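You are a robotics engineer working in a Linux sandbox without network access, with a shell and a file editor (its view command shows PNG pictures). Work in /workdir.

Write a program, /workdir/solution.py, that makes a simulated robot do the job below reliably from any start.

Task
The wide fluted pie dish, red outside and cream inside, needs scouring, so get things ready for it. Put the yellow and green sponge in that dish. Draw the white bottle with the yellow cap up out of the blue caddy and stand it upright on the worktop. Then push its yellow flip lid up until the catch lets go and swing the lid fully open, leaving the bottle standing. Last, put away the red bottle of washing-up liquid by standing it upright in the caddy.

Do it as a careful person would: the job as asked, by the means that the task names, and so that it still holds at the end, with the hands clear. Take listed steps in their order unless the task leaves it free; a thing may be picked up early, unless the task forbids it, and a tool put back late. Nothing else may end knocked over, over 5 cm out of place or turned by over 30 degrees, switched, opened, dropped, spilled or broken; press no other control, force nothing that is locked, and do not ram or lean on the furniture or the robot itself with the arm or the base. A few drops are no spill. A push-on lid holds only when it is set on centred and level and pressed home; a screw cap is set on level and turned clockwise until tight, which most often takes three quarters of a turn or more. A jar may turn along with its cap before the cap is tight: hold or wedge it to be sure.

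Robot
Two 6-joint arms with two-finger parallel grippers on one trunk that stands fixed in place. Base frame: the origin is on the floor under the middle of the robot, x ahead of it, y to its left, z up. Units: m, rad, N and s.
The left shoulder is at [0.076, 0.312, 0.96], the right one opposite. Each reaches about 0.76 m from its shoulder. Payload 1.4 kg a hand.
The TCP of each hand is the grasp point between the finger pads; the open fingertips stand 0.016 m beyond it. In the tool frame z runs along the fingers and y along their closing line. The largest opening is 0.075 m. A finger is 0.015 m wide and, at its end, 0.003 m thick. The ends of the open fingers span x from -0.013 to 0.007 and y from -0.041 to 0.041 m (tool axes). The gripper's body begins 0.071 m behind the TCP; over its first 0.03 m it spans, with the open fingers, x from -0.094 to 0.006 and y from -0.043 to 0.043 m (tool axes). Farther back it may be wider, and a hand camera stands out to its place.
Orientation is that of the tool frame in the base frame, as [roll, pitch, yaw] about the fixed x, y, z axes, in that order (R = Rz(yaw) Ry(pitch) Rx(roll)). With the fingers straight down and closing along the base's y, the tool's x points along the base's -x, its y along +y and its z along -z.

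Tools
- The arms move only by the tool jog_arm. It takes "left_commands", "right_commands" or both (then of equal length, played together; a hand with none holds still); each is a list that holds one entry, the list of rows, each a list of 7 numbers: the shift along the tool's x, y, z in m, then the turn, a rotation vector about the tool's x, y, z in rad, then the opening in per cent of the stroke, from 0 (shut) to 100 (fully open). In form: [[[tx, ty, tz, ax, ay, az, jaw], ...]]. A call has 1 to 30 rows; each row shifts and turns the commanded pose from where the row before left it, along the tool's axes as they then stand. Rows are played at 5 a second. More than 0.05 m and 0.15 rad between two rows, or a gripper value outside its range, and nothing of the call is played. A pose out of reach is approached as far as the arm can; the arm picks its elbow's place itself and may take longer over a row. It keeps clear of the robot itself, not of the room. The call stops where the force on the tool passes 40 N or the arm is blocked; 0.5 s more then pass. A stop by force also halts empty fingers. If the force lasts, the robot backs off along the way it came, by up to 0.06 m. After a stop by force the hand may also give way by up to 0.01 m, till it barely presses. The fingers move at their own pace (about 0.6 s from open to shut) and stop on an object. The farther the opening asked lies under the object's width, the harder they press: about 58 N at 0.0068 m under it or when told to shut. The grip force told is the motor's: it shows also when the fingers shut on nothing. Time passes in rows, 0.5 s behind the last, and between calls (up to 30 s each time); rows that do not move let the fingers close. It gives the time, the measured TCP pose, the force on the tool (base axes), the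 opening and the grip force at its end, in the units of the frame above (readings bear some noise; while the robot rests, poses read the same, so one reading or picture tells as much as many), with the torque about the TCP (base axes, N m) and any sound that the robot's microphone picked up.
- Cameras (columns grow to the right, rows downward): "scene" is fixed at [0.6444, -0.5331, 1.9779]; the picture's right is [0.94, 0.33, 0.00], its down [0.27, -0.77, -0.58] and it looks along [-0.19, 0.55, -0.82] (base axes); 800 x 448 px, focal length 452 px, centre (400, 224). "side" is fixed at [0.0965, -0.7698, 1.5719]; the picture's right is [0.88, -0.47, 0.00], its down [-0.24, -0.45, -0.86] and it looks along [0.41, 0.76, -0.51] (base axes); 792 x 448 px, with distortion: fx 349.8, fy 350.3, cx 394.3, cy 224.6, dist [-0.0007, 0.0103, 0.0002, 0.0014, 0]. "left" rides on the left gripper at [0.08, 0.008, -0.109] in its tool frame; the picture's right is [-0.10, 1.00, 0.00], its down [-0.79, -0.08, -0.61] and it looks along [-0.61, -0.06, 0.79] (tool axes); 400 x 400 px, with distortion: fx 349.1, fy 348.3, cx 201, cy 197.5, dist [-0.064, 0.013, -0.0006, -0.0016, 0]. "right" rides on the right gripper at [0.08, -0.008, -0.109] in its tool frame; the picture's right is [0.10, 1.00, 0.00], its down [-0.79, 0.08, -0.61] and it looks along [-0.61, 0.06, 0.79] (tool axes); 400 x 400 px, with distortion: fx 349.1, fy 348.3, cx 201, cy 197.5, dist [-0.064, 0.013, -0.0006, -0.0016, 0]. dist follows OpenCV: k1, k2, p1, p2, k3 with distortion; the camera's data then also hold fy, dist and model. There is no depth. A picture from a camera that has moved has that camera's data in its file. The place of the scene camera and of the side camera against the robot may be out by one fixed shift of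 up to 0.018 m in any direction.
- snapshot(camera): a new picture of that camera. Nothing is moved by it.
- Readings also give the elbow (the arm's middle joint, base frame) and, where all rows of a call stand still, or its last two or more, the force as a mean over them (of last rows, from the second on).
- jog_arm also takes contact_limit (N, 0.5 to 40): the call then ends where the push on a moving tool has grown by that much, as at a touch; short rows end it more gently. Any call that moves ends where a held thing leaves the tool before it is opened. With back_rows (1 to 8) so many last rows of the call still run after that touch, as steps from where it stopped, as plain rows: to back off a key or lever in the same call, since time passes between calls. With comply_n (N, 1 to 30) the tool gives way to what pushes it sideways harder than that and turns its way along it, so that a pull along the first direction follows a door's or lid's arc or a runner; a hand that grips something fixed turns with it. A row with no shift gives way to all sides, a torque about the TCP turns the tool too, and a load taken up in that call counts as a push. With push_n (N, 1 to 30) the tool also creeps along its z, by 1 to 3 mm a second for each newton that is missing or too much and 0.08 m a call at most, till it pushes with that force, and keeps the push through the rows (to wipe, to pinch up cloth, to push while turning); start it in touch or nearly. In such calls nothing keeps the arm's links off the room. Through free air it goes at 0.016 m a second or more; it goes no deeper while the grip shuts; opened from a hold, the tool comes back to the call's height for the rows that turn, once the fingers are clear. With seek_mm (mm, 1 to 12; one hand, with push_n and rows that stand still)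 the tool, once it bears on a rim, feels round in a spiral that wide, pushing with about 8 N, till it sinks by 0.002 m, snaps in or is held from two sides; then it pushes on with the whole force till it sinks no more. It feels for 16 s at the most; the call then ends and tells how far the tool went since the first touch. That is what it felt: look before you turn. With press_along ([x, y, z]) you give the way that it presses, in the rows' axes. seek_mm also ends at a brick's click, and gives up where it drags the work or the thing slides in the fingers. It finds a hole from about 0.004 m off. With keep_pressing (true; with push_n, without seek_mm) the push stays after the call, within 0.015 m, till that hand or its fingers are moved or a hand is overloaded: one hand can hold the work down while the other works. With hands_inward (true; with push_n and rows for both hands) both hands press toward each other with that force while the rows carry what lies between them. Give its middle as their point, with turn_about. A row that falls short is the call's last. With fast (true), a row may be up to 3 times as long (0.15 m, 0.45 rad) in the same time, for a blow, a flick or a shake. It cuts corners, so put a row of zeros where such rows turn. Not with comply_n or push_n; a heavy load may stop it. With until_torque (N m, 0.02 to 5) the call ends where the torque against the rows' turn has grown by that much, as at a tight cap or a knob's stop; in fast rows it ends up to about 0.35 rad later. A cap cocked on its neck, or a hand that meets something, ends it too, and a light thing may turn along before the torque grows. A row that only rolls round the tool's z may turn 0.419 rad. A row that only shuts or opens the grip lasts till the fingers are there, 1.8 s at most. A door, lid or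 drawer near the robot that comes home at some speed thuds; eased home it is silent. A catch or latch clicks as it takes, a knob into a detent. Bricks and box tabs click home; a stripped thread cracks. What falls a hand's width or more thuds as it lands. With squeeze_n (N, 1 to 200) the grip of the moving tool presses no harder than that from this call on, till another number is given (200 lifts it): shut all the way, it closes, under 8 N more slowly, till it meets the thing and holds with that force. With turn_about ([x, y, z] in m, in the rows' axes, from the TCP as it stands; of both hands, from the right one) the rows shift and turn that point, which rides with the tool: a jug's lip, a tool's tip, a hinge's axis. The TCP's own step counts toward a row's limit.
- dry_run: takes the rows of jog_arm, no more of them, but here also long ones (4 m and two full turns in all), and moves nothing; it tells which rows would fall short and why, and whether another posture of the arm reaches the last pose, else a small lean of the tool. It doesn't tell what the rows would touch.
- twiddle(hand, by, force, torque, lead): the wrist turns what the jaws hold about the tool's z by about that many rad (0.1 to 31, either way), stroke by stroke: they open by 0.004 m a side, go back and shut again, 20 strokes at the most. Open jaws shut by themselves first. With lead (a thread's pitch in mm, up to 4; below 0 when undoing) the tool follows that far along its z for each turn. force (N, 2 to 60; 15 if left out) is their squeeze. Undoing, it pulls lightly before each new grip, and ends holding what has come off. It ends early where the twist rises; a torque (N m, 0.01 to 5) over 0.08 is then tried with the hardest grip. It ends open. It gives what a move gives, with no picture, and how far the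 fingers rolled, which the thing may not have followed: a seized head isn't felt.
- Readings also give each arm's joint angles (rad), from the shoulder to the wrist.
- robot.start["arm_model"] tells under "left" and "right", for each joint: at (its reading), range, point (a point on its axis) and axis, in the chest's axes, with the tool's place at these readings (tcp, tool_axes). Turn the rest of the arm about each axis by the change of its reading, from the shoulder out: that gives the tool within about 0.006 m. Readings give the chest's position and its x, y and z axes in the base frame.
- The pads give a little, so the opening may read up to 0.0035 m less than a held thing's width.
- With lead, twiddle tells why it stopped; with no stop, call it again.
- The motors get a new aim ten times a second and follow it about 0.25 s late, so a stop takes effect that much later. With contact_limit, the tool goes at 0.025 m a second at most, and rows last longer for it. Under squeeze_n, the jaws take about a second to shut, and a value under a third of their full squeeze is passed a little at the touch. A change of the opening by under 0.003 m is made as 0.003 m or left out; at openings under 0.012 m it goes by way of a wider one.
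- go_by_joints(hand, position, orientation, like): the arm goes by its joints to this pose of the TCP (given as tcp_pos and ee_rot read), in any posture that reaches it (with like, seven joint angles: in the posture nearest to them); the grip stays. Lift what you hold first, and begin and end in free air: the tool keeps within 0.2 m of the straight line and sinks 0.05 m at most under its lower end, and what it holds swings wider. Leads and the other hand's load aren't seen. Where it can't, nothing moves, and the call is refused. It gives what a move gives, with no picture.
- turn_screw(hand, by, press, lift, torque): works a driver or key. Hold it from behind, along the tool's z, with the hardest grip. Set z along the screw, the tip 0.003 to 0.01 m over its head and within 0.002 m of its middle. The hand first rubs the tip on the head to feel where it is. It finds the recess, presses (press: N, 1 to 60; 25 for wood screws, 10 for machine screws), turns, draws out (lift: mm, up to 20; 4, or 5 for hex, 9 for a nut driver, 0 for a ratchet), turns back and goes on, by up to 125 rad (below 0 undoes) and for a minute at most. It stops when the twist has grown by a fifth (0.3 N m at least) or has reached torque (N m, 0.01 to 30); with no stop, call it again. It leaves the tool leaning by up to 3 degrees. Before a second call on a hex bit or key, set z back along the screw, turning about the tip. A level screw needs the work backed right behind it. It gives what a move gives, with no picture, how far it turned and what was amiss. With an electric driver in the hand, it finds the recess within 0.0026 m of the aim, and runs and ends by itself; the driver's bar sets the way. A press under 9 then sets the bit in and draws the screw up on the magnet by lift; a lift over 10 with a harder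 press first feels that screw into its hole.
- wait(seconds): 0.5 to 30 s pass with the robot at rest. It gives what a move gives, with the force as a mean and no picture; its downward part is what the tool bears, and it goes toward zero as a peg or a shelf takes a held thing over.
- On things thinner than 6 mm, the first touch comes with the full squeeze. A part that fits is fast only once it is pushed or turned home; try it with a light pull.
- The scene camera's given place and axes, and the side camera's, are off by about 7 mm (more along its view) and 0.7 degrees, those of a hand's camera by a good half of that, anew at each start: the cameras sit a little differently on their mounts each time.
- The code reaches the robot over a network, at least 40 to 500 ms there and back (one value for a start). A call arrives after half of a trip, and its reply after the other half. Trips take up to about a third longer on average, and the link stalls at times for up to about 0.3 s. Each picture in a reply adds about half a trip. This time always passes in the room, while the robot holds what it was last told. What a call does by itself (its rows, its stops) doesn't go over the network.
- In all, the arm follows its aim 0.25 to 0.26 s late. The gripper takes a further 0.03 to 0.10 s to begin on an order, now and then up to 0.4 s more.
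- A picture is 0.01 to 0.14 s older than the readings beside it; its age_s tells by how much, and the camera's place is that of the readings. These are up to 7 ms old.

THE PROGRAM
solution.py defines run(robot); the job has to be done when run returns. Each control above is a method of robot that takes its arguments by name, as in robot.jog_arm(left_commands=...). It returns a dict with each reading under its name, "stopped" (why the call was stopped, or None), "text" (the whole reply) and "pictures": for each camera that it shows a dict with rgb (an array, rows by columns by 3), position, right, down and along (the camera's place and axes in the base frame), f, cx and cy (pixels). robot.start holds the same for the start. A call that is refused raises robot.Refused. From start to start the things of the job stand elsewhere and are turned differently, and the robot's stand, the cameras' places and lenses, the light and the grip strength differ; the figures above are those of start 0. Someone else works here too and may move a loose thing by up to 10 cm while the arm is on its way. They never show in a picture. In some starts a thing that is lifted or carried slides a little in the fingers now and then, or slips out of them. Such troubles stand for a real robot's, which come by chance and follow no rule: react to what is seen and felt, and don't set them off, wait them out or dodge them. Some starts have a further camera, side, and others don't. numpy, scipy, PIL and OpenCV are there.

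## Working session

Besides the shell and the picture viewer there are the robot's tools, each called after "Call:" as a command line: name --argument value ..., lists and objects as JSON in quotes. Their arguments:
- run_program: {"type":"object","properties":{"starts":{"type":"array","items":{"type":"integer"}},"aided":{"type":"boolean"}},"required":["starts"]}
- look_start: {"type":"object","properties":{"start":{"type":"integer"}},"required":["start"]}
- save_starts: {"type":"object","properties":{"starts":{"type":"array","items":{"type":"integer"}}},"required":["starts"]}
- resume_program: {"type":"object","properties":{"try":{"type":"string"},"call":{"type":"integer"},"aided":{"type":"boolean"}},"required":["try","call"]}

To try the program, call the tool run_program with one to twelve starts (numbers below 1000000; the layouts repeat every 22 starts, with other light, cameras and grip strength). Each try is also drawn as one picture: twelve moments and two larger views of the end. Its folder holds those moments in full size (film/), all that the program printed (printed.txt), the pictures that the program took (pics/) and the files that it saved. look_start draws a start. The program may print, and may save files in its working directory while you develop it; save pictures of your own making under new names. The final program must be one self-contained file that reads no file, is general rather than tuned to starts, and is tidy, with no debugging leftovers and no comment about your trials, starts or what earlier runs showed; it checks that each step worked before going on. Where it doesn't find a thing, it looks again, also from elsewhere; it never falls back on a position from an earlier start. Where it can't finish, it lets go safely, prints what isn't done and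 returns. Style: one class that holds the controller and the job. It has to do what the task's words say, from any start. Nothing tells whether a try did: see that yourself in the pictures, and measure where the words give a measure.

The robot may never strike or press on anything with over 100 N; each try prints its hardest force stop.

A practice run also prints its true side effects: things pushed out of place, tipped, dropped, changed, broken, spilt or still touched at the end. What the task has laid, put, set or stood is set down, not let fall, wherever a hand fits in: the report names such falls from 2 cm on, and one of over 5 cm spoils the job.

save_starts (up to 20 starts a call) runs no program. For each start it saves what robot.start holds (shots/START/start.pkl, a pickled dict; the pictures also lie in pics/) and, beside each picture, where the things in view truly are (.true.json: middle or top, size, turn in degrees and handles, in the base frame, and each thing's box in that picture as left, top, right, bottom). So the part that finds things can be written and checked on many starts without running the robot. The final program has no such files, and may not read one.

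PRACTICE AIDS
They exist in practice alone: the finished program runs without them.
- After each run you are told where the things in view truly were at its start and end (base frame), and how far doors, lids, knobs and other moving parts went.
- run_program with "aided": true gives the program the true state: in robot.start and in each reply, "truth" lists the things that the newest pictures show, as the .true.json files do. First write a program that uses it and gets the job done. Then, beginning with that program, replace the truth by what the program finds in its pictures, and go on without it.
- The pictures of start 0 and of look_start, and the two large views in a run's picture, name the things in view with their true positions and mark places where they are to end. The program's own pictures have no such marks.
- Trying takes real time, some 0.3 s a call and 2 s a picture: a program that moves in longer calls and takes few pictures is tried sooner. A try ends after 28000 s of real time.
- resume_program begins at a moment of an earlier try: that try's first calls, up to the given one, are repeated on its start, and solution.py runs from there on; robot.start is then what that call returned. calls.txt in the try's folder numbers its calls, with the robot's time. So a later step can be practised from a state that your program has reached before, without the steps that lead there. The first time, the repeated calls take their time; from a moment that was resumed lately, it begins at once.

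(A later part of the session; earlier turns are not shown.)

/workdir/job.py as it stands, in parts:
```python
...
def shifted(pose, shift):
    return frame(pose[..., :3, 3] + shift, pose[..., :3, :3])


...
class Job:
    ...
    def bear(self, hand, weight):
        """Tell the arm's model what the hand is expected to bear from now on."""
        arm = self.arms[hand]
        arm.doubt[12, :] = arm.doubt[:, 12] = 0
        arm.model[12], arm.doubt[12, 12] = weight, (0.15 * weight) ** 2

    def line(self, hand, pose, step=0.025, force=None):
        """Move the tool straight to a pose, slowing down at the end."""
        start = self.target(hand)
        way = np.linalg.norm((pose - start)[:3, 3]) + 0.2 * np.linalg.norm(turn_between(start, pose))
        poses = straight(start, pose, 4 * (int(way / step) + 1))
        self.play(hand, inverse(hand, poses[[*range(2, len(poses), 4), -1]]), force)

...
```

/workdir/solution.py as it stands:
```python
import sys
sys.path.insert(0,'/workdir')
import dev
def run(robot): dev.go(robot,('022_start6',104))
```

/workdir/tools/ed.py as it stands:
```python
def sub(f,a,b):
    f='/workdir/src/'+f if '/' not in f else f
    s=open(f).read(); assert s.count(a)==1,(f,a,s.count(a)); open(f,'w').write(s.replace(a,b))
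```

```bash
cd /workdir && cat src/z3_plan.py src/z4_steps.py; cat dev.py tools/devsol.sh tools/ed.py tools/build.py
```

```text
    # ---- planning; a world maps the things' names to their states, or to stacks of states that they may come to have

    def blocks(self, hand, world, without=None):
        """What an arm has to keep clear of on the worktop."""
        found = [(state, block) for name, state in world.items() if name != without for block in THINGS[name].blocks]
        if self.border is not None:
            found.append((np.array([EDGE + 1, self.border - 1, 0, 0, 0, 0]), [0.97, 1, 0.001, 0.09, 0]))
        if self.lid and without != 'white bottle':
            lid = frame_of(world['white bottle']) @ frame(1.7 * HINGE, np.eye(3))
            found.append((state_of(lid), [0.02, 0.02, 0.02, 0.24, 0]))
        return [(state + self.shift(hand), block) for state, block in found]

    def margin(self, hand, joints, opening, blocks, weight=0.0, first=0):
        """How clear the arm is of the blocks, of its joints' ends and, from its first ball on, of the furniture."""
        centres, radii = arm_balls(hand, joints, opening)
        centres = centres - self.arms[hand].offset * UP
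        aims = joints - yielding(hand, joints, -weight * UP) if weight else joints
        return np.min([room(centres, radii, blocks), 0.15 * slack(aims),
                       room(centres[..., first:, :], radii[first:], FURNITURE)], 0)

    def load_margin(self, hand, name, poses, blocks):
        return room(carried(poses, THINGS[name].hull) - self.arms[hand].offset * UP, 0.0, blocks)

    def handling_margins(self, hand, name, blocks, pose, laden):
        """Margins of the open hand on its way to or from a pose on a thing, and of poses in which it carries that."""
        thing, empty = THINGS[name], np.stack([backed(pose, way) for way in (0, 0.045, 0.1)])
        return [*self.margin(hand, inverse(hand, empty), STROKE, blocks, 0, 2 * len(FINGER_BALLS)),
                *self.margin(hand, inverse(hand, laden), thing.width, blocks, thing.weight, 2 * len(FINGER_BALLS))]

    def lid_margins(self, world, choice):
        left, right = (world['white bottle'] + self.shift(hand) for hand in ('left', 'right'))
        holds = inverse('left', np.stack([backed(holding(left, choice), way) for way in (0, 0.06, 0.125)]))
        touches = [([0, -0.085, 0.21], 0.0), ([0, -0.02, 0.26], 0.0), lid_arc(0.0), lid_arc(165 * DEG)]
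        flips = inverse('right', np.stack([touching(right, choice, *touch) for touch in touches]))
        centres, radii = arm_balls('left', holds[0], STROKE)
        return [*self.margin('left', holds, STROKE, self.blocks('left', world, 'white bottle')),
                *self.margin('right', flips, 0.0, self.blocks('right', world, 'white bottle')),
                *apart(arm_balls('right', flips, 0.0), (centres + (right - left)[..., None, :3], radii))]

    def origin(self, hand, world, site):
        return world.get(site, np.array([0, 0, TOP, 0, 0, 0])) + self.shift(hand)

    def rate_legs(self, legs, choices):
        """Margins and dislike of choices for carrying things leg by leg; a leg is (thing, hand, site)."""
        world, sites, margins, dislike = dict(self.things), {}, [], 0
        for (name, hand, site), choice in zip(legs, np.split(choices, len(legs), 1)):
            state, blocks, grip = world[name] + self.shift(hand), self.blocks(hand, world, name), self.arms[hand].grip
            if sites or self.arms[hand].holds != name:
                pose, lift = grip_on(name, state, choice[:, :4]), SITES[sites.get(name, self.site_of(name))].lift
                laden = np.stack([shifted(pose, part * lift * UP) for part in (0.5, 1)])
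                margins += self.handling_margins(hand, name, blocks, pose, laden)
                grip = held_as(name, state, choice[:, :4])
            hover, end = landing(name, site, self.origin(hand, world, site), grip, choice[:, 4:])
            descent = np.linspace(hover, end, 4)
            margins += self.handling_margins(hand, name, blocks, end @ grip, descent @ grip)
            margins += [*self.load_margin(hand, name, descent, blocks)]
            world[name], sites[name] = state_of(end) - self.shift(hand), site
            if site == 'worktop':
                margins.append(self.load_margin(hand, name, end, [(at, [*block[:4], 0]) for at, block in blocks]) - 0.02)
                if name == 'white bottle':
                    margins += self.lid_margins(world, np.tile(np.mean(LID_CHOICES, 1), (len(choice), 1)))
            _, _, tilt, off, x, y, lean, short, _ = choice.T
            dislike = dislike + (tilt / 0.35) ** 2 + (off / 0.05) ** 2 + (lean / 0.7) ** 2 + short
            if site == 'dish':
                dislike = dislike + (x * x + y * y) / 0.06 ** 2
        return margins, dislike

    def choose(self, rate, bounds):
        """The choice with the most room and the least dislike, with its cost and its least margin."""
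        def cost(choices):
            margins, dislike = rate(choices)
            return crowding(np.array(margins)).sum(0) + dislike

        choice, least = minimise(cost, bounds, self.random, rounds=2 * len(bounds) + 4)
        return SimpleNamespace(choice=choice, cost=least, margin=np.min(rate(choice[None])[0]))

    def plan(self, *legs):
        bounds = [bound for name, _, site in legs for bound in [HEADINGS, *THINGS[name].grips, *SITES[site].bounds, HEADINGS]]
        plan = self.choose(lambda choices: self.rate_legs(legs, choices), bounds)
        plan.legs = legs
        return plan

    def best_plan(self, name, site, aside=()):
        """Plan to bring a thing to a site: straight, or else after setting it or another thing down elsewhere."""
        plans = [self.plan((name, hand, site)) for hand in BASE]
        if max(plan.margin for plan in plans) < 0.012:
            plans += [self.plan((first, hand, 'worktop'), (name, then, site))
                      for first in (name, *aside) for hand in BASE for then in BASE]
        plan = min(plans, key=lambda plan: plan.cost + 0.7 * len(plan.legs))
        if plan.margin < 0:
            raise RuntimeError(f'there is no room to move the {name}')
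        return plan

    # ---- handling

    def close_in(self, hand, name, pose_on, near=0.045, height=None):
        """Bring the open hand to a pose on a thing, which pose_on gives from its state, looking again on the way."""
        arm = self.arms[hand]

        def wanted():
            pose = pose_on(self.known(hand, name))
            ahead = unit(np.cross(pose[:3, 1], UP))
            return frame(pose[:3, 3], turn(ahead * (arm.lean @ ahead)) @ pose[:3, :3])

        arm.lean = np.zeros(3)
        self.travel(hand, backed(wanted(), near + 0.05))
        if self.sight(hand, name, 0.06, height) > 0.03:
            raise RuntimeError(f'the {name} is not where it was expected')
        for _ in range(3):
            self.line(hand, backed(wanted(), near))
            if self.sight(hand, name, 0.025, height) < 0.008:
                break
        self.line(hand, wanted(), 0.012, np.zeros(3))
        if np.linalg.norm(self.miss(hand)[:2]) > 0.012:
            raise RuntimeError(f'the {hand} hand does not get to the {name}')
        arm.seen = None

    def shut_on(self, hand, name, width):
        self.unsure.add(name)
        self.jaws(hand, 0, THINGS[name].squeeze)
        if abs(self.gap(hand) - width) > 0.3 * width:
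            raise RuntimeError(f'the {hand} hand has missed the {name}')

    def pick_up(self, plan):
        name, hand, _ = plan.legs[0]
        arm, thing, choice = self.arms[hand], THINGS[name], plan.choice[:4]
        if name == 'sponge':
            choice[0] -= wrap(choice[0] - self.things[name][3], np.pi)
        self.close_in(hand, name, lambda state: grip_on(name, state, choice))
        self.shut_on(hand, name, thing.width)
        start, state = self.target(hand), self.known(hand, name)
        arm.holds, arm.grip = name, held_as(name, state, choice) @ np.linalg.inv(grip_on(name, state, choice)) @ start
        arm.spot = carried(np.linalg.inv(arm.grip), thing.middle * UP[None])[0]
        self.line(hand, shifted(start, 0.025 * UP), 0.005, -thing.weight * UP)
        self.bear(hand, thing.weight)
        self.learn(hand)
        self.line(hand, shifted(start, SITES[self.site_of(name)].lift * UP), 0.015)

    def set_down(self, legs):
        """Carry what is held to the first leg's site and stand it there."""
        name, hand, site = legs[0]
        arm = self.arms[hand]
        self.survey(0.02)
        for _ in range(3):
            plan = self.plan(*legs)
            if plan.margin < -0.003:
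                raise RuntimeError(f'there is no room to set the {name} down')
            hover, end = landing(name, site, self.origin(hand, self.things, site), arm.grip, plan.choice[4:9])
            self.travel(hand, hover @ arm.grip)
            if not self.survey(0.02):
                break
        self.settle(hand, 0.004)
        for pose in straight(hover, end, 6)[[1, 4]]:
            self.line(hand, pose @ arm.grip, 0.012, arm.force)
            if self.miss(hand)[2] > 0.025:
                self.line(hand, hover @ arm.grip, 0.015, arm.force)
                raise RuntimeError(f'the {name} has met something on its way down')
        self.line(hand, shifted(end @ arm.grip, -0.015 * UP), 0.006, 0.6 * arm.force)
        self.line(hand, shifted(self.target(hand), self.miss(hand) * UP), 0.006, np.zeros(3))
        self.things[name] = state_of(end) - self.shift(hand)
        self.let_go(hand)

    def let_go(self, hand):
        """Open the hand, draw it back and park it."""
        arm = self.arms[hand]
        arm.holds = arm.grip = None
        self.bear(hand, 0.0)
        self.jaws(hand, STROKE)
        if slack(inverse(hand, backed(self.target(hand), 0.09))) > 0 and self.target(hand)[0, 3] > EDGE - 0.04:
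            self.line(hand, backed(self.target(hand), 0.09), 0.015)
        self.park(hand)

    def bring(self, name, site, aside=()):
        """Take a thing one leg further on its way to a site."""
        plan = self.best_plan(name, site, aside)
        self.legs = plan.legs
        self.pick_up(plan)
        self.set_down(plan.legs)

    # ---- the flip lid

    def lid_is_open(self):
        return self.lid_swung and self.lid > 135 * DEG

    def open_lid(self):
        """Hold the white bottle with the left hand, and pop its lid and swing it open with the right fingertips."""
        name = 'white bottle'
        plan = self.choose(lambda choices: (self.lid_margins(self.things, choices), lid_dislike(choices)), LID_CHOICES)
        if plan.margin < 0.003:
            return self.bring(name, 'worktop', ['red bottle'])

        def touch(*point_and_pitch):
            self.things[name][3] = np.arctan2(-self.pose('left')[0, 1], self.pose('left')[1, 1])
            return touching(self.known('right', name), plan.choice, *point_and_pitch)

        self.close_in('left', name, lambda state: holding(state, plan.choice), 0.075, plan.choice[0])
        self.shut_on('left', name, 0.046)
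        self.jaws('right', 0)
        self.arms['right'].spot = np.array(NAIL)
        self.travel('right', touch([0, -0.085, 0.21]))
        self.sight('right', name, 0.05)
        for _ in range(5):
            if self.lid_is_open():
                break
            if self.lid < 15 * DEG:
                self.pop_lid(touch)
            else:
                self.swing_lid(touch)
            self.line('right', touch([0, -0.055, 0.21]))
            self.sight('right', name, 0.012)
        self.line('right', touch([0, -0.085, 0.22]))
        self.arms['right'].seen = None
        self.park('right')
        self.jaws('right', STROKE)
        self.let_go('left')

    def pop_lid(self, touch):
        """Set the fingertips against the collar under the tab and push up, harder and harder, until they come free."""
        for _ in range(3):
            self.line('right', touch([0, -0.033, 0.199]), 0.012)
            self.settle('right', 0.002)
            if self.sight('right', 'white bottle', 0.012) < 0.004:
                break
        arm, ahead, push = self.arms['right'], self.target('right')[:3, 2], 12 if self.lid_pushes else 9.5
        self.line('right', touch([0, -0.019, 0.199]), 0.005, -1.5 * ahead)
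        self.lid_pushes += 1
        goals = [inverse('right', touch([0, -0.018, 0.204]))] * 20
        self.attempt(lambda: self.play('right', goals, -push * UP - (1.5 + 0.2 * push) * ahead))
        arm.goal, arm.force = self.joints('right'), np.zeros(3)
        self.line('right', shifted(self.pose('right'), -0.035 * ahead), force=np.zeros(3))

    def swing_lid(self, touch):
        """Reach under the raised lid and follow its arc to a little past its stop."""
        angles = np.linspace(np.clip(self.lid - 25 * DEG, 8 * DEG, 25 * DEG), 165 * DEG, 18)
        point, pitch = lid_arc(angles[0])
        self.line('right', touch(point - [0, 0.012, 0], pitch), 0.01)
        self.play('right', [inverse('right', touch(*lid_arc(angle))) for angle in angles], np.zeros(3))
        self.lid_swung = True
        self.line('right', touch([0, 0.01, 0.255], 25 * DEG), 0.012)
        self.line('right', touch([0, -0.04, 0.24]))

    # ---- the job

    def get_ready(self):
        calibrated = {hand: self.calibrate(hand, self.robot.start['pictures'][hand]) for hand in BASE}
        for hand in BASE:
            self.line(hand, frame([EDGE - 0.09, self.pose(hand)[1, 3], 1.0], pointing(0.0, 80 * DEG)))
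            if not calibrated[hand]:
                self.swing(hand, inverse(hand, facing(hand)), inverse(hand, facing(hand, 0.26, 0.34, -10 * DEG)))
                self.calibrate(hand, self.picture(hand))
            self.swing(hand, inverse(hand, facing(hand)))

    def steps_left(self):
        """The steps that are not known to be done, each with its action."""
        sure = set(THINGS) - self.unsure if len(self.things) == len(THINGS) else ()
        sites = {name: self.site_of(name) for name in sure}
        steps = [('put the sponge in the dish', lambda: self.bring('sponge', 'dish', ['red bottle']),
                  sites.get('sponge') == 'dish' and distance(self.things['sponge'], self.things['dish']) < 0.065),
                 ('stand the white bottle on the worktop', lambda: self.bring('white bottle', 'worktop', ['red bottle']),
                  sites.get('white bottle') == 'worktop'),
                 ('open the flip lid', self.open_lid, self.lid_is_open()),
                 ('stand the red bottle in the caddy', lambda: self.bring('red bottle', 'caddy'),
                  sites.get('red bottle') == 'caddy')]
        return [(text, action) for text, action, done in steps if not done]

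    def work(self):
        """See how things stand and do the first step that is left, until none is."""
        if self.usual_offset is None:
            self.register()
        self.take_stock()
        for _ in range(10):
            steps = self.steps_left()
            if not steps:
                return
            text, action = steps[0]
            print('Next:', text)
            action()
            self.take_stock()

    def recover(self):
        """After a mishap, draw back the empty hands and set down what is still held: where it was to go, or, if that
        fails too, anywhere on the worktop."""
        for hand in ('right', 'left'):
            if not self.grips(hand):
                self.forget(hand)
                self.let_go(hand)
        for hand, arm in self.arms.items():
            if arm.holds:
                legs, self.legs = self.legs, [(arm.holds, hand, 'worktop')]
                self.attempt(lambda: self.line(hand, shifted(self.target(hand), 0.02 * UP)))
                self.set_down(legs)

    def attempt(self, action):
        """Run an action; tells if it went through."""
        try:
            action()
        except (RuntimeError, self.robot.Refused) as trouble:
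            print('Trouble:', trouble)
            return False
        return True

    def run(self):
        self.attempt(self.get_ready)
        for _ in range(10):
            if self.attempt(self.work) or not any(self.attempt(self.recover) for _ in range(4)):
                break
        steps = [text for text, _ in self.steps_left()]
        print('Not done: ' + '; '.join(steps) if steps else 'The job is done.')


def run(robot):
    Job(robot).run()
import sys,os,pickle,time,copy,glob,traceback
sys.path[:0]=['/workdir','/workdir/tools']
import job
from job import *
from dims import states
np.set_printoptions(precision=4,suppress=True,linewidth=220)
KEY=dict(white='white bottle',red='red bottle')
LIMIT=5
def mm(v): return '('+','.join(f'{x*1e3:.0f}' for x in v)+')'
def st(s): return f'({s[0]:.3f},{s[1]:.3f},{s[2]:.3f},{np.degrees(s[3]):.0f})'
class Spy:
    def __init__(s,r): s.r=r; s.start=r.start; s.Refused=r.Refused; s.n=0; s.truth={}; s.T={}; s.log=[]; s.note(r.start)
    def note(s,rep):
        t=rep.get('truth')
        if t:
            for x in (t['things'] if isinstance(t,dict) else t): s.truth[x['name']]=x
            s.T={KEY.get(k,k):v for k,v in states(list(s.truth.values())).items()}
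        if rep.get('stopped'): print('  !!stopped',s.n,rep['stopped'])
        for k in rep:
            if any(w in k for w in('reach','sound','hear','short','clear')): print('  !!',s.n,k,rep[k])
        s.log.append((s.n,{k:v for k,v in rep.items() if k!='pictures'}))
        return rep
    def __getattr__(s,n):
        def f(**k):
            rep=getattr(s.r,n)(**k); s.n+=1; return s.note(rep)
        return f
class Dev(Job):
    def __init__(s,robot,resume=None):
        super().__init__(Spy(robot)); s.saved={}; s.resumed=bool(resume)
        if resume:
            run,k=resume; old=pickle.load(open(glob.glob(f'/workdir/runs/{run}*')[0]+'/states.pkl','rb'))[k]
            rd=old.pop('reading')|s.reading; arms=old.pop('arms')
            for h in arms: s.arms[h].__dict__.update(arms[h].__dict__)
            s.__dict__.update(old); s.reading=rd; s.robot.n=k; s.resumed=True
            if s.usual_offset is None and old.get('registered'): s.usual_offset=s.arms['right'].offset*[1,1,0]
    def keep(s):
        d={k:v for k,v in s.__dict__.items() if k not in('robot','saved')}; d['reading']=d['reading']|{'pictures':{}}
        s.saved[s.robot.n]=copy.deepcopy(d)
    def where(s):
        return '>'.join(f.name for f in traceback.extract_stack() if f.filename.endswith('job.py') and f.name not in('run','<lambda>','play','bring','attempt','work','<genexpr>'))
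    def recover(s):
        s.troubles=getattr(s,'troubles',0)+1
        if s.troubles>LIMIT: raise SystemExit('too many troubles')
        super().recover()
    def get_ready(s):
        if not s.resumed: super().get_ready()
    def calibrate(s,h,p):
        r=super().calibrate(h,p); print('  calib',h,r,mm(s.arms[h].mount)); return r
    def play(s,h,*a,**k):
        try: super().play(h,*a,**k)
        finally:
            A=s.arms[h]; P=s.pose(h); G=s.target(h); z=P[:3,2]
            print(f"[{s.robot.n}] {s.reading['time']:.1f} {h[0].upper()} {s.where()} p={mm(P[:3,3])} hp={np.degrees(np.arctan2(z[1],z[0])):.0f},{np.degrees(np.arcsin(-z[2])):.0f} e={mm((P-G)[:3,3])} {np.degrees(np.linalg.norm(turn_between(P,G))):.1f}d aim={mm((A.aim-P)[:3,3])} w={A.model[12]:.1f} gap={s.gap(h)*1e3:.1f}")
            s.keep()
    def jaws(s,h,*a):
        super().jaws(h,*a); print(f"[{s.robot.n}] {s.reading['time']:.1f} {h[0].upper()} jaws {a} gap={s.gap(h)*1e3:.1f} force={s.reading[h+'_grasp_force']} e={mm(s.miss(h))}"); s.keep()
    def survey(s,*a):
        r=super().survey(*a); T=s.robot.T
        print(f'[{s.robot.n}] survey',sorted(r) if a else '','unsure',sorted(s.unsure),*[f"{n[0]}{st(v)}"+(mm((v-T[n])[:2]) if n in T else '') for n,v in s.things.items()])
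        if T: print('      TRUE',*[f"{n[0]}{st(v)}" for n,v in T.items()],'tilts',[(n[:5],x.get('tilt')) for n,x in s.robot.truth.items() if x.get('tilt')],'lid',s.robot.truth.get('cream cleaner flip lid',{}).get('now'))
        s.keep(); return r
    def sight(s,h,n,*reach):
        old=job.locate; got=[]
        def loc(*a): r=old(*a); got.append(r); return r
        job.locate=loc
        try: return super().sight(h,n,*reach)
        finally:
            job.locate=old; T=s.robot.T; s.keep()
            if got: print(f'[{s.robot.n}] sight',h[0].upper(),n,st(got[0][0]),f'reach {reach[0]} lean {np.degrees(got[0][0][4:]).round(1)} sup {got[0][1]:.2f}',(f"lid {np.degrees(s.lid):.0f}/{s.robot.truth.get('cream cleaner flip lid',{}).get('now')}" if n[0]=='w' and s.lid_pushes else ''),'offset',mm(s.arms[h].offset),('vs true '+mm((got[0][0]-T[n])[:3])+f' {np.degrees(wrap(got[0][0][3]-T[n][3],np.pi)):.0f}') if n in T else '')
    def follow(s,h,v):
        r=super().follow(h,v)
        if s.arms[h].holds=='red bottle': print(f'  follow off {r[1]*1e3:.0f} offset',mm(s.arms[h].offset))
        return r
    def plan(s,*legs):
        p=super().plan(*legs)
        if any(a.holds for a in s.arms.values()): print('  replan',legs,p.choice.round(3),f'margin {p.margin*1e3:.0f} cost {p.cost:.2f}')
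        return p
    def choose(s,rate,b):
        p=super().choose(rate,b)
        if len(b)==3: print('  lid choice',p.choice.round(3),f'margin {p.margin*1e3:.0f}')
        return p
    def best_plan(s,*a):
        p=super().best_plan(*a); print('  plan',p.legs,p.choice.round(3),f'margin {p.margin*1e3:.0f} cost {p.cost:.2f}'); return p
def go(robot,resume=None,cls=Dev):
    j=cls(robot,resume)
    try: j.run()
    except SystemExit as e: print(e)
    finally: pickle.dump(j.saved,open('states.pkl','wb')); pickle.dump(j.robot.log,open('log.pkl','wb'))
#!/bin/bash
# usage: devsol.sh [RUN CALL]
cd /workdir; python3 tools/build.py
R=None; [ -n "$1" ] && R="('$1',$2)"
printf "import sys\nsys.path.insert(0,'/workdir')\nimport dev\ndef run(robot): dev.go(robot,$R)\n" > solution.py
def sub(f,a,b):
    f='/workdir/src/'+f if '/' not in f else f
    s=open(f).read(); assert s.count(a)==1,(f,a,s.count(a)); open(f,'w').write(s.replace(a,b))
import glob,sys
src=''.join(open(f).read() for f in sorted(glob.glob('/workdir/src/*.py')))
open('/workdir/job.py','w').write(src)
if len(sys.argv)>1: open('/workdir/solution.py','w').write(src)
```

```bash
cd /workdir && python3 - <<'E'
import sys; sys.path.insert(0,'tools')
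from ed import sub
sub('z4_steps.py',"""        self.line(hand, shifted(start, 0.025 * UP), 0.005, -thing.weight * UP)
        self.bear(hand, thing.weight)
""","""        self.bear(hand, thing.weight)
        self.line(hand, shifted(start, 0.025 * UP), 0.005, -thing.weight * UP)
""")
E
ls runs | tail -20; cat tools/show.sh; grep -n "^\[10[0-9]\]" runs/022_start6/printed.txt | cut -c1-200; tools/devsol.sh 022_start6 104
```

```text
018_start2
019_start1
020_start1
021_start14
021_start3
021_start34
021_start4
022_start10
022_start11
022_start13
022_start15
022_start34
022_start6
022_start8
022_start9
023_start6
024_start13
025_start6
026_start6
027_start13
#!/bin/bash
# show.sh RUN LO HI : printed lines between two call numbers
awk -v lo=$2 -v hi=$3 'match($0,/^\[[0-9]+\]/){n=substr($0,2,RLENGTH-2)+0} n>=lo&&n<=hi' /workdir/runs/$1*/printed.txt | cut -c1-${4:-200}
126:[100] 211.5 L open_lid>let_go>park>travel>swing p=(276,302,1185) hp=0,29 e=(-4,2,5) 1.1d aim=(0,-1,-0) w=0.0 gap=74.9
127:[101] survey  unsure [] w(0.430,-0.106,0.923,-54)(-7,-8) r(0.502,-0.257,0.923,34)(-6,-8) c(0.594,0.190,0.923,-90)(-6,-3) d(0.730,-0.347,0.923,-90)(-12,-6) s(0.718,-0.320,0.931,2)(-8,-2)
131:[102] 215.8 R pick_up>close_in>travel>swing p=(412,-222,1148) hp=-15,10 e=(2,1,-0) 0.3d aim=(-0,3,-6) w=0.0 gap=75.0
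132:[103] sight R red bottle (0.501,-0.249,0.940,32) reach 0.06 lean [-2.1  0.3] sup 0.86  offset (-1,9,17) vs true (-7,0,17) -2
133:[104] 218.9 R pick_up>close_in>line p=(458,-237,1145) hp=-15,10 e=(-1,-0,0) 0.1d aim=(4,3,2) w=0.0 gap=75.0
134:[105] sight R red bottle (0.502,-0.251,0.942,25) reach 0.025 lean [-2.2  0.3] sup 0.92  offset (-0,7,19) vs true (-6,-2,19) -9
135:[106] 221.8 R pick_up>close_in>line p=(503,-251,1139) hp=-16,10 e=(1,-0,1) 0.3d aim=(3,2,1) w=0.0 gap=75.0
136:[107] 223.5 R jaws (0, 200) gap=29.6 force=59.9 e=(1,-0,2)
137:[108] 225.6 R pick_up>line p=(504,-254,1160) hp=-16,11 e=(1,-3,-3) 0.5d aim=(3,2,48) w=0.0 gap=29.6
138:[109] 227.1 R pick_up>line p=(501,-251,1184) hp=-16,10 e=(-1,-0,1) 0.4d aim=(3,3,45) w=4.8 gap=29.6
```

Call:
resume_program --try "022_start6" --call 101 --aided true

```text
start 6: the program ran to its end; ended at 270 s after 36 calls; force stops 0; side effects: none; picture: runs/028_start6/film.png
truly, at the start (base frame, m): sponge middle [0.411, -0.125, 0.939]; pie dish middle [0.742, -0.341, 0.945], turned -94.0 degrees; cream cleaner middle [0.541, 0.103, 1.03], turned -90.0 degrees; main worktop top [0.74, -0.16, 0.923], turned -90.0 degrees; cream cleaner flip lid middle [0.541, 0.103, 1.137], turned to -0.0 degrees (shut 0.0, open 150.0); washing-up liquid middle [0.508, -0.249, 1.035], turned 34.0 degrees; carry caddy middle [0.6, 0.193, 1.028], turned -90.0 degrees; cutlery drawer middle [0.575, 0.399, 0.718], slid to 0.0 (shut 0.0, open 0.42); grey-blue bowl middle [0.55, -0.597, 0.965], turned -90.0 degrees
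truly, at the end (base frame, m): sponge middle [0.726, -0.318, 0.946]; pie dish middle [0.742, -0.341, 0.945], turned -95.0 degrees; cream cleaner middle [0.437, -0.098, 1.026], turned -55.0 degrees; main worktop top [0.74, -0.16, 0.923], turned -90.0 degrees; cream cleaner flip lid middle [0.469, -0.075, 1.137], turned to 150.0 degrees (shut 0.0, open 150.0); washing-up liquid middle [0.508, -0.249, 1.035], turned 34.0 degrees; carry caddy middle [0.6, 0.193, 1.028], turned -90.0 degrees; grey-blue bowl middle [0.55, -0.597, 0.965], turned -90.0 degrees
truly, parts that move: cream cleaner flip lid turns from 0 (shut) to 150 (open) degrees: -0 at the start, -0 to 150 on the way, 150 at the end; cutlery drawer slides from 0 (shut) to 420 (open) mm: 0 at the start, 0 to 0 on the way, 0 at the end; front lid clip turns from 0 (shut) to 90 (open) degrees: 0 at the start, 0 to 0 on the way, 0 at the end; right lid clip turns from 0 (shut) to 90 (open) degrees: 0 at the start, 0 to 0 on the way, 0 at the end; kitchen scale tare button slides from 0 (shut) to 2 (open) mm: -0 at the start, -0 to -0 on the way, -0 at the end; back lid clip turns from 0 (shut) to 90 (open) degrees: 0 at the start, 0 to 0 on the way, 0 at the end
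1,0.923,-95) c(0.600,0.193,0.923,-90) w(0.437,-0.098,0.923,-55) r(0.508,-0.249,0.923,34) s(0.726,-0.318,0.930,178) tilts [] lid 150.0
Next: stand the red bottle in the caddy
  plan (('red bottle', 'right', 'caddy'),) [-0.269  0.176  0.     0.     0.102 -0.063  0.175  0.     0.418] margin 28 cost 0.64
[126] 247.9 R pick_up>close_in>travel>swing p=(327,-254,1153) hp=-11,18 e=(-79,-30,-0) 10.6d aim=(69,36,-23) w=0.0 gap=75.0
[127] sight R red bottle (0.503,-0.247,0.942,34) reach 0.06 lean [-2.5  0.2] sup 0.98  offset (1,11,19) vs true (-5,2,19) -0
[128] 250.4 R pick_up>close_in>line p=(398,-259,1144) hp=-11,17 e=(-63,-24,-1) 8.9d aim=(70,30,-13) w=0.0 gap=75.0
[129] sight R red bottle (0.496,-0.249,0.943,27) reach 0.025 lean [-2.8 -0.8] sup 0.94  offset (-6,8,20) vs true (-12,-0,20) -7
[130] 252.9 R pick_up>close_in>line p=(439,-257,1137) hp=-11,16 e=(-57,-8,-2) 7.7d aim=(70,25,-8) w=0.0 gap=75.0
Trouble: the right hand does not get to the red bottle
[131] 254.2 R jaws (0.075,) gap=75.0 force=0.2 e=(-57,-8,-2)
[132] 256.5 R recover>let_go>line p=(346,-260,1174) hp=-11,15 e=(-66,-34,19) 8.3d aim=(62,34,-21) w=0.0 gap=75.0
[133] 259.0 R recover>let_go>park>travel>swing p=(240,-348,1227) hp=5,33 e=(-40,-48,47) 7.1d aim=(51,45,-33) w=0.0 gap=75.0
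[134] 260.3 L jaws (0.075,) gap=74.9 force=0.0 e=(-4,2,6)
[135] survey  unsure [] w(0.430,-0.106,0.923,-54)(-7,-8) r(0.502,-0.258,0.923,43)(-6,-9) c(0.594,0.190,0.923,-90)(-6,-3) d(0.739,-0.343,0.923,-90)(-3,-2) s(0.719,-0.320,0.931,2)(-7,-2)
      TRUE d(0.742,-0.341,0.923,-95) c(0.600,0.193,0.923,-90) w(0.437,-0.098,0.923,-55) r(0.508,-0.249,0.923,34) s(0.726,-0.318,0.930,178) tilts [] lid 150.0
Next: stand the red bottle in the caddy
  plan (('red bottle', 'right', 'caddy'),) [-0.194  0.167  0.     0.     0.1   -0.064  0.175  0.     0.412] margin 29 cost 0.56
[136] 264.5 R pick_up>close_in>travel>swing p=(327,-263,1152) hp=-7,18 e=(-77,-32,-2) 11.0d aim=(69,39,-22) w=0.0 gap=75.0
[137] sight R red bottle (0.507,-0.247,0.944,37) reach 0.06 lean [-3.  -1.6] sup 0.97  offset (5,10,21) vs true (-1,2,21) 3
[138] 267.1 R pick_up>close_in>line p=(402,-261,1142) hp=-6,17 e=(-62,-22,-5) 9.6d aim=(69,30,-10) w=0.0 gap=75.0
[139] sight R red bottle (0.505,-0.249,0.942,34) reach 0.025 lean [-3.5 -1. ] sup 0.97  offset (3,8,19) vs true (-3,-0,19) 0
[140] 269.7 R pick_up>close_in>line p=(448,-255,1132) hp=-7,16 e=(-59,-5,-6) 8.2d aim=(71,24,-7) w=0.0 gap=75.0
Trouble: the right hand does not get to the red bottle
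too many troubles
```

```bash
cd /workdir && head -40 runs/028_start6/printed.txt | cut -c1-220; sed -n 95,112p runs/028_start6/calls.txt | cut -c1-300
```

```text
[105] survey  unsure [] w(0.430,-0.106,0.923,-54)(-7,-8) r(0.502,-0.257,0.923,33)(-6,-8) c(0.594,0.190,0.923,-90)(-6,-3) d(0.739,-0.343,0.923,-90)(-3,-2) s(0.718,-0.320,0.931,2)(-8,-2)
      TRUE d(0.742,-0.341,0.923,-95) c(0.600,0.193,0.923,-90) w(0.437,-0.098,0.923,-55) r(0.508,-0.249,0.923,34) s(0.726,-0.318,0.930,178) tilts [] lid 150.0
Next: stand the red bottle in the caddy
  plan (('red bottle', 'right', 'caddy'),) [-0.258  0.17   0.     0.     0.102 -0.063  0.174  0.     0.435] margin 28 cost 0.64
[106] 216.0 R pick_up>close_in>travel>swing p=(229,-296,1202) hp=1,29 e=(-182,-72,50) 24.5d aim=(182,77,-58) w=0.0 gap=75.0
[107] sight R red bottle (0.501,-0.251,0.940,33) reach 0.06 lean [-4.4 -1.8] sup 0.82  offset (-1,6,17) vs true (-7,-2,17) -1
[108] 218.2 R pick_up>close_in>line p=(276,-299,1174) hp=-1,29 e=(-183,-60,30) 24.1d aim=(189,64,-38) w=0.0 gap=75.0
[109] sight R red bottle (0.500,-0.248,0.939,34) reach 0.025 lean [-4.4 -2. ] sup 0.72  offset (-1,9,16) vs true (-8,1,16) -0
[110] 220.6 R pick_up>close_in>line p=(306,-285,1137) hp=-1,30 e=(-195,-37,3) 24.9d aim=(201,51,-28) w=0.0 gap=75.0
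Trouble: the right hand does not get to the red bottle
[111] 221.9 R jaws (0.075,) gap=75.0 force=0.0 e=(-195,-37,3)
[112] 224.4 R recover>let_go>line p=(232,-304,1200) hp=-1,29 e=(-184,-79,51) 23.5d aim=(180,79,-52) w=0.0 gap=75.0
  !! 113 right hand out of reach, approached as far as the arm can row 4 (row 4: joint 4 at its end (1 is at the shoulder); short by 0.016 m and 0.035 rad)
[113] 225.9 R recover>let_go>park>travel>swing p=(239,-349,1225) hp=5,34 e=(-41,-49,45) 7.2d aim=(52,45,-31) w=0.0 gap=75.0
[114] 227.2 L jaws (0.075,) gap=74.9 force=0.1 e=(-4,2,5)
[115] survey  unsure [] w(0.430,-0.106,0.923,-54)(-7,-8) r(0.502,-0.257,0.923,34)(-6,-8) c(0.594,0.190,0.923,-90)(-6,-3) d(0.734,-0.341,0.923,-90)(-8,0) s(0.718,-0.320,0.931,2)(-8,-2)
      TRUE d(0.742,-0.341,0.923,-95) c(0.600,0.193,0.923,-90) w(0.437,-0.098,0.923,-55) r(0.508,-0.249,0.923,34) s(0.726,-0.318,0.930,178) tilts [] lid 150.0
Next: stand the red bottle in the caddy
  plan (('red bottle', 'right', 'caddy'),) [-0.267  0.175  0.     0.     0.102 -0.063  0.175  0.     0.43 ] margin 28 cost 0.63
[116] 231.1 R pick_up>close_in>travel>swing p=(332,-251,1149) hp=-11,18 e=(-79,-27,-2) 10.1d aim=(70,35,-21) w=0.0 gap=75.0
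[117] sight R red bottle (0.495,-0.246,0.945,29) reach 0.06 lean [-2.2 -0.2] sup 0.95  offset (-7,11,22) vs true (-13,3,22) -5
[118] 233.5 R pick_up>close_in>line p=(390,-258,1147) hp=-11,17 e=(-62,-24,-2) 9.4d aim=(69,29,-11) w=0.0 gap=75.0
[119] sight R red bottle (0.495,-0.249,0.941,28) reach 0.025 lean [-3.1  0.4] sup 0.97  offset (-7,8,18) vs true (-13,-0,18) -6
[120] 236.3 R pick_up>close_in>line p=(436,-260,1131) hp=-12,16 e=(-60,-10,-6) 8.3d aim=(72,25,-8) w=0.0 gap=75.0
Trouble: the right hand does not get to the red bottle
[121] 237.6 R jaws (0.075,) gap=75.0 force=0.0 e=(-60,-10,-6)
[122] 239.8 R recover>let_go>line p=(345,-259,1170) hp=-11,15 e=(-66,-34,19) 8.4d aim=(61,34,-20) w=0.0 gap=75.0
[123] 242.3 R recover>let_go>park>travel>swing p=(239,-345,1226) hp=5,33 e=(-41,-45,46) 7.1d aim=(52,42,-32) w=0.0 gap=75.0
[124] 243.6 L jaws (0.075,) gap=74.9 force=0.1 e=(-4,2,5)
[125] survey  unsure [] w(0.430,-0.106,0.923,-54)(-7,-8) r(0.502,-0.257,0.923,33)(-6,-8) c(0.594,0.190,0.923,-90)(-6,-3) d(0.731,-0.347,0.923,-90)(-11,-6) s(0.718,-0.320,0.931,2)(-8,-2)
      TRUE d(0.742,-0.341,0.923,-95) c(0.600,0.193,0.923,-90) w(0.437,-0.098,0.923,-55) r(0.508,-0.249,0.923,34) s(0.726,-0.318,0.930,178) tilts [] lid 150.0
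Next: stand the red bottle in the caddy
  plan (('red bottle', 'right', 'caddy'),) [-0.269  0.176  0.     0.     0.102 -0.063  0.175  0.     0.418] margin 28 cost 0.64
[126] 247.9 R pick_up>close_in>travel>swing p=(327,-254,1153) hp=-11,18 e=(-79,-30,-0) 10.6d aim=(69,36,-23) w=0.0 gap=75.0
[127] sight R red bottle (0.503,-0.247,0.942,34) reach 0.06 lean [-2.5  0.2] sup 0.98  offset (1,11,19) vs true (-5,2,19) -0
[128] 250.4 R pick_up>close_in>line p=(398,-259,1144) hp=-11,17 e=(-63,-24,-1) 8.9d aim=(70,30,-13) w=0.0 gap=75.0
[129] sight R red bottle (0.496,-0.249,0.943,27) reach 0.025 lean [-2.8 -0.8] sup 0.94  offset (-6,8,20) vs true (-12,-0,20) -7
[130] 252.9 R pick_up>close_in>line p=(439,-257,1137) hp=-11,16 e=(-57,-8,-2) 7.7d aim=(70,25,-8) w=0.0 gap=75.0
Trouble: the right hand does not get to the red bottle
[131] 254.2 R jaws (0.075,) gap=75.0 force=0.2 e=(-57,-8,-2)
95 197.4 s jog_arm
96 201.5 s jog_arm
97 203.2 s jog_arm
98 204.7 s jog_arm
99 207.2 s jog_arm
100 211.5 s jog_arm
101 211.7 s snapshot
102 212.0 s snapshot
103 216.0 s jog_arm
104 216.2 s snapshot
105 218.2 s jog_arm
106 218.4 s snapshot
107 220.6 s jog_arm
108 221.9 s jog_arm
109 224.4 s jog_arm
110 225.9 s jog_arm
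111 227.2 s jog_arm
112 227.3 s snapshot
```

```bash
cd /workdir && tools/devsol.sh 022_start6 101
```

```text
(no output)
```

Call:
resume_program --try "022_start6" --call 101 --aided true

```text
start 6: the program ran to its end; ended at 251 s after 26 calls; force stops 0; side effects: none; picture: runs/029_start6/film.png
truly, at the start (base frame, m): sponge middle [0.411, -0.125, 0.939]; pie dish middle [0.742, -0.341, 0.945], turned -94.0 degrees; cream cleaner middle [0.541, 0.103, 1.03], turned -90.0 degrees; main worktop top [0.74, -0.16, 0.923], turned -90.0 degrees; cream cleaner flip lid middle [0.541, 0.103, 1.137], turned to -0.0 degrees (shut 0.0, open 150.0); washing-up liquid middle [0.508, -0.249, 1.035], turned 34.0 degrees; carry caddy middle [0.6, 0.193, 1.028], turned -90.0 degrees; cutlery drawer middle [0.575, 0.399, 0.718], slid to 0.0 (shut 0.0, open 0.42); grey-blue bowl middle [0.55, -0.597, 0.965], turned -90.0 degrees
truly, at the end (base frame, m): sponge middle [0.726, -0.318, 0.946]; pie dish middle [0.742, -0.341, 0.945], turned -95.0 degrees; cream cleaner middle [0.437, -0.098, 1.026], turned -55.0 degrees; main worktop top [0.74, -0.16, 0.923], turned -90.0 degrees; cream cleaner flip lid middle [0.469, -0.075, 1.137], turned to 150.0 degrees (shut 0.0, open 150.0); washing-up liquid middle [0.521, 0.073, 1.039], turned 74.0 degrees; carry caddy middle [0.6, 0.193, 1.028], turned -90.0 degrees
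truly, parts that move: cream cleaner flip lid turns from 0 (shut) to 150 (open) degrees: -0 at the start, -0 to 150 on the way, 150 at the end; cutlery drawer slides from 0 (shut) to 420 (open) mm: 0 at the start, 0 to 0 on the way, 0 at the end; front lid clip turns from 0 (shut) to 90 (open) degrees: 0 at the start, 0 to 0 on the way, 0 at the end
5 force=59.8 e=(1,-0,2)
[109] 224.4 R pick_up>line p=(502,-250,1165) hp=-15,10 e=(-1,1,1) 0.1d aim=(5,1,44) w=5.0 gap=29.5
[110] 225.3 R pick_up>line p=(504,-250,1184) hp=-15,10 e=(1,1,0) 0.2d aim=(3,-1,45) w=5.1 gap=29.5
  follow off 5 offset (3,2,20)
[111] survey [] unsure ['red bottle'] w(0.430,-0.106,0.923,-54)(-7,-8) r(0.501,-0.252,0.923,25)(-7,-4) c(0.594,0.190,0.923,-90)(-6,-3) d(0.739,-0.343,0.923,-90)(-3,-2) s(0.718,-0.320,0.931,2)(-8,-2)
      TRUE d(0.742,-0.341,0.923,-95) c(0.600,0.193,0.923,-90) w(0.437,-0.098,0.923,-55) r(0.508,-0.248,0.964,34) s(0.726,-0.318,0.930,178) tilts [('washi', 1)] lid 150.0
  replan (('red bottle', 'right', 'caddy'),) [ 1.997  0.196  0.     0.     0.107 -0.063  0.175  0.     0.441] margin 26 cost 0.65
[115] 231.4 R set_down>travel>swing p=(497,92,1284) hp=28,2 e=(-6,21,-13) 3.3d aim=(-4,-26,74) w=4.9 gap=29.1
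  follow off 7 offset (1,-4,20)
[116] survey [] unsure ['red bottle'] w(0.430,-0.106,0.923,-54)(-7,-8) r(0.522,0.112,0.923,68)(6,16) c(0.594,0.190,0.923,-90)(-6,-3) d(0.739,-0.343,0.923,-90)(-3,-2) s(0.718,-0.320,0.931,2)(-8,-2)
      TRUE d(0.742,-0.341,0.923,-95) c(0.600,0.193,0.923,-90) w(0.437,-0.098,0.923,-55) r(0.516,0.096,1.054,77) s(0.726,-0.318,0.930,178) tilts [('washi', 9)] lid 150.0
[117] 233.1 R set_down>settle p=(507,76,1290) hp=25,1 e=(3,4,-8) 0.7d aim=(-13,-19,72) w=4.9 gap=29.0
[118] 234.0 R set_down>settle p=(505,73,1292) hp=25,1 e=(2,1,-5) 0.9d aim=(-14,-19,74) w=4.9 gap=29.0
[119] 235.1 R set_down>line p=(516,75,1236) hp=24,6 e=(2,-1,-11) 2.2d aim=(-9,-12,75) w=4.9 gap=29.0
[121] 237.0 R set_down>line p=(529,81,1166) hp=24,9 e=(0,-3,-2) 1.1d aim=(1,-3,59) w=4.9 gap=29.0
[122] 239.7 R set_down>line p=(537,82,1152) hp=24,7 e=(3,-4,25) 3.8d aim=(1,1,8) w=4.9 gap=28.9
[123] 241.8 R set_down>line p=(536,81,1152) hp=24,10 e=(2,-6,-0) 0.8d aim=(1,0,7) w=4.9 gap=28.9
[124] 243.6 R jaws (0.075,) gap=75.0 force=0.1 e=(2,-6,4)
[125] 246.0 R set_down>let_go>line p=(457,44,1167) hp=24,11 e=(3,-5,-2) 0.7d aim=(-2,-2,5) w=0.0 gap=75.0
[126] 250.4 R set_down>let_go>park>travel>swing p=(278,-303,1184) hp=-1,29 e=(-2,-3,4) 1.4d aim=(-2,1,-3) w=0.0 gap=75.0
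[127] survey  unsure [] w(0.430,-0.106,0.923,-54)(-7,-8) r(0.515,0.066,0.927,80)(-6,-7) c(0.594,0.190,0.923,-90)(-6,-3) d(0.732,-0.342,0.923,-90)(-10,-1) s(0.718,-0.320,0.931,2)(-8,-2)
      TRUE d(0.742,-0.341,0.923,-95) c(0.600,0.193,0.923,-90) w(0.437,-0.098,0.923,-55) r(0.521,0.073,0.927,74) s(0.726,-0.318,0.930,178) tilts [] lid 150.0
The job is done.
```

```bash
cd /workdir && tools/show.sh 022_start13 30 50 220
```

```text
[30] survey  unsure [] w(0.543,0.091,0.927,-90)(2,-16) r(0.456,-0.292,0.923,23)(-5,-20) c(0.603,0.181,0.923,-91)(3,-16) d(0.689,-0.314,0.923,-90)(-9,-20) s(0.686,-0.312,0.942,18)(-10,-9)
      TRUE d(0.698,-0.294,0.923,81) c(0.600,0.197,0.923,-90) w(0.541,0.107,0.927,-90) r(0.461,-0.272,0.923,-152) s(0.696,-0.303,0.930,-164) tilts [('pestl', 60)] lid -0.0
Next: stand the white bottle on the worktop
  plan (('white bottle', 'left', 'worktop'),) [-0.439  0.234  0.     0.     0.44  -0.1    0.     0.     0.05 ] margin 23 cost 0.53
[31] 68.4 L pick_up>close_in>travel>swing p=(466,144,1142) hp=-25,14 e=(0,-4,-2) 0.5d aim=(1,-1,-3) w=0.0 gap=75.1
[32] sight L white bottle (0.532,0.105,0.954,-89) reach 0.06 lean [-1.9 -1.3] sup 0.88  offset (-11,14,27) vs true (-9,-2,27) 1
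Trouble: the white bottle is not where it was expected
[33] 70.7 R jaws (0.075,) gap=74.9 force=0.0 e=(-2,0,0)
[34] 71.9 L jaws (0.075,) gap=75.1 force=0.0 e=(0,-4,-3)
[35] 74.1 L recover>let_go>line p=(385,186,1167) hp=-25,13 e=(-1,1,2) 0.4d aim=(-2,2,-4) w=0.0 gap=75.1
[36] 76.5 L recover>let_go>park>travel>swing p=(279,301,1183) hp=0,30 e=(-1,1,3) 0.6d aim=(-2,1,1) w=0.0 gap=75.1
[37] survey  unsure [] w(0.543,0.091,0.927,-89)(2,-16) r(0.456,-0.292,0.923,23)(-5,-20) c(0.603,0.181,0.923,-91)(3,-16) d(0.696,-0.324,0.923,-90)(-2,-30) s(0.691,-0.325,0.931,16)(-5,-22)
      TRUE d(0.698,-0.294,0.923,81) c(0.600,0.197,0.923,-90) w(0.541,0.107,0.927,-90) r(0.461,-0.272,0.923,-152) s(0.696,-0.303,0.930,-164) tilts [('pestl', 60)] lid -0.0
Next: stand the white bottle on the worktop
  plan (('white bottle', 'left', 'worktop'),) [-0.482  0.17   0.     0.     0.44  -0.101  0.     0.    -0.017] margin 21 cost 0.56
[38] 81.8 L pick_up>close_in>travel>swing p=(450,145,1163) hp=-28,10 e=(-0,-3,-3) 0.8d aim=(1,-1,-4) w=0.0 gap=75.1
[39] sight L white bottle (0.532,0.105,0.956,-91) reach 0.06 lean [-1.5 -0.9] sup 0.86  offset (-11,14,29) vs true (-9,-2,29) -1
[40] 84.5 L pick_up>close_in>line p=(494,125,1157) hp=-28,10 e=(-0,0,-2) 0.5d aim=(2,-1,4) w=0.0 gap=75.1
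[41] sight L white bottle (0.532,0.105,0.952,-89) reach 0.025 lean [-1.8 -1.2] sup 0.92  offset (-11,13,25) vs true (-9,-2,25) 1
[42] 86.9 L pick_up>close_in>line p=(531,106,1149) hp=-28,10 e=(-1,1,1) 0.2d aim=(3,-2,2) w=0.0 gap=75.1
[43] 88.5 L jaws (0, 200) gap=39.1 force=51.6 e=(-0,1,3)
  !!stopped 44 stopped in row 7 (left hand): the arm was blocked; the commanded pose is now the measured one
[45] 91.8 L pick_up>line p=(529,106,1151) hp=-28,14 e=(-0,0,-1) 0.2d aim=(0,-0,1) w=0.0 gap=39.1
Trouble: the left arm stopped: stopped in row 7 (left hand): the arm was blocked; the commanded pose is now the measured one
[46] 93.0 R jaws (0.075,) gap=74.9 force=0.1 e=(-2,0,-1)
[47] 94.2 L recover>line p=(528,107,1152) hp=-28,17 e=(-1,1,-21) 3.2d aim=(1,-3,21) w=0.0 gap=39.1
[48] survey [] unsure ['white bottle'] w(0.514,0.101,0.923,-89)(-14,-9) r(0.456,-0.292,0.923,23)(-5,-20) c(0.603,0.181,0.923,-91)(3,-16) d(0.696,-0.324,0.923,-90)(-2,-30) s(0.691,-0.325,0.931,16)(-5,-22)
      TRUE d(0.698,-0.294,0.923,81) c(0.600,0.197,0.923,-90) w(0.528,0.110,0.926,-90) r(0.461,-0.272,0.923,-152) s(0.696,-0.303,0.930,-164) tilts [('cream', 4), ('pestl', 60)] lid 0.6
  replan (('white bottle', 'left', 'worktop'),) [ 0.778 -0.056  0.     0.     0.44  -0.1    0.     0.    -0.014] margin 30 cost 0.36
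[49] 101.5 L recover>set_down>travel>swing p=(426,-92,1150) hp=-2,15 e=(-3,-6,-40) 7.5d aim=(3,4,38) w=0.0 gap=39.1
[50] survey [] unsure ['white bottle'] w(0.421,-0.088,0.923,-65)(-20,-16) r(0.456,-0.292,0.923,23)(-5,-20) c(0.603,0.181,0.923,-91)(3,-16) d(0.696,-0.324,0.923,-90)(-2,-30) s(0.691,-0.325,0.931,16)(-5,-22)
      TRUE d(0.698,-0.294,0.923,81) c(0.600,0.197,0.923,-90) w(0.441,-0.072,0.920,-67) r(0.461,-0.272,0.923,-152) s(0.696,-0.303,0.930,-164) tilts [('cream', 10), ('pestl', 60)] lid 0.3
```

```bash
cd /workdir && tools/devsol.sh 022_start13 37
```

```text
(no output)
```

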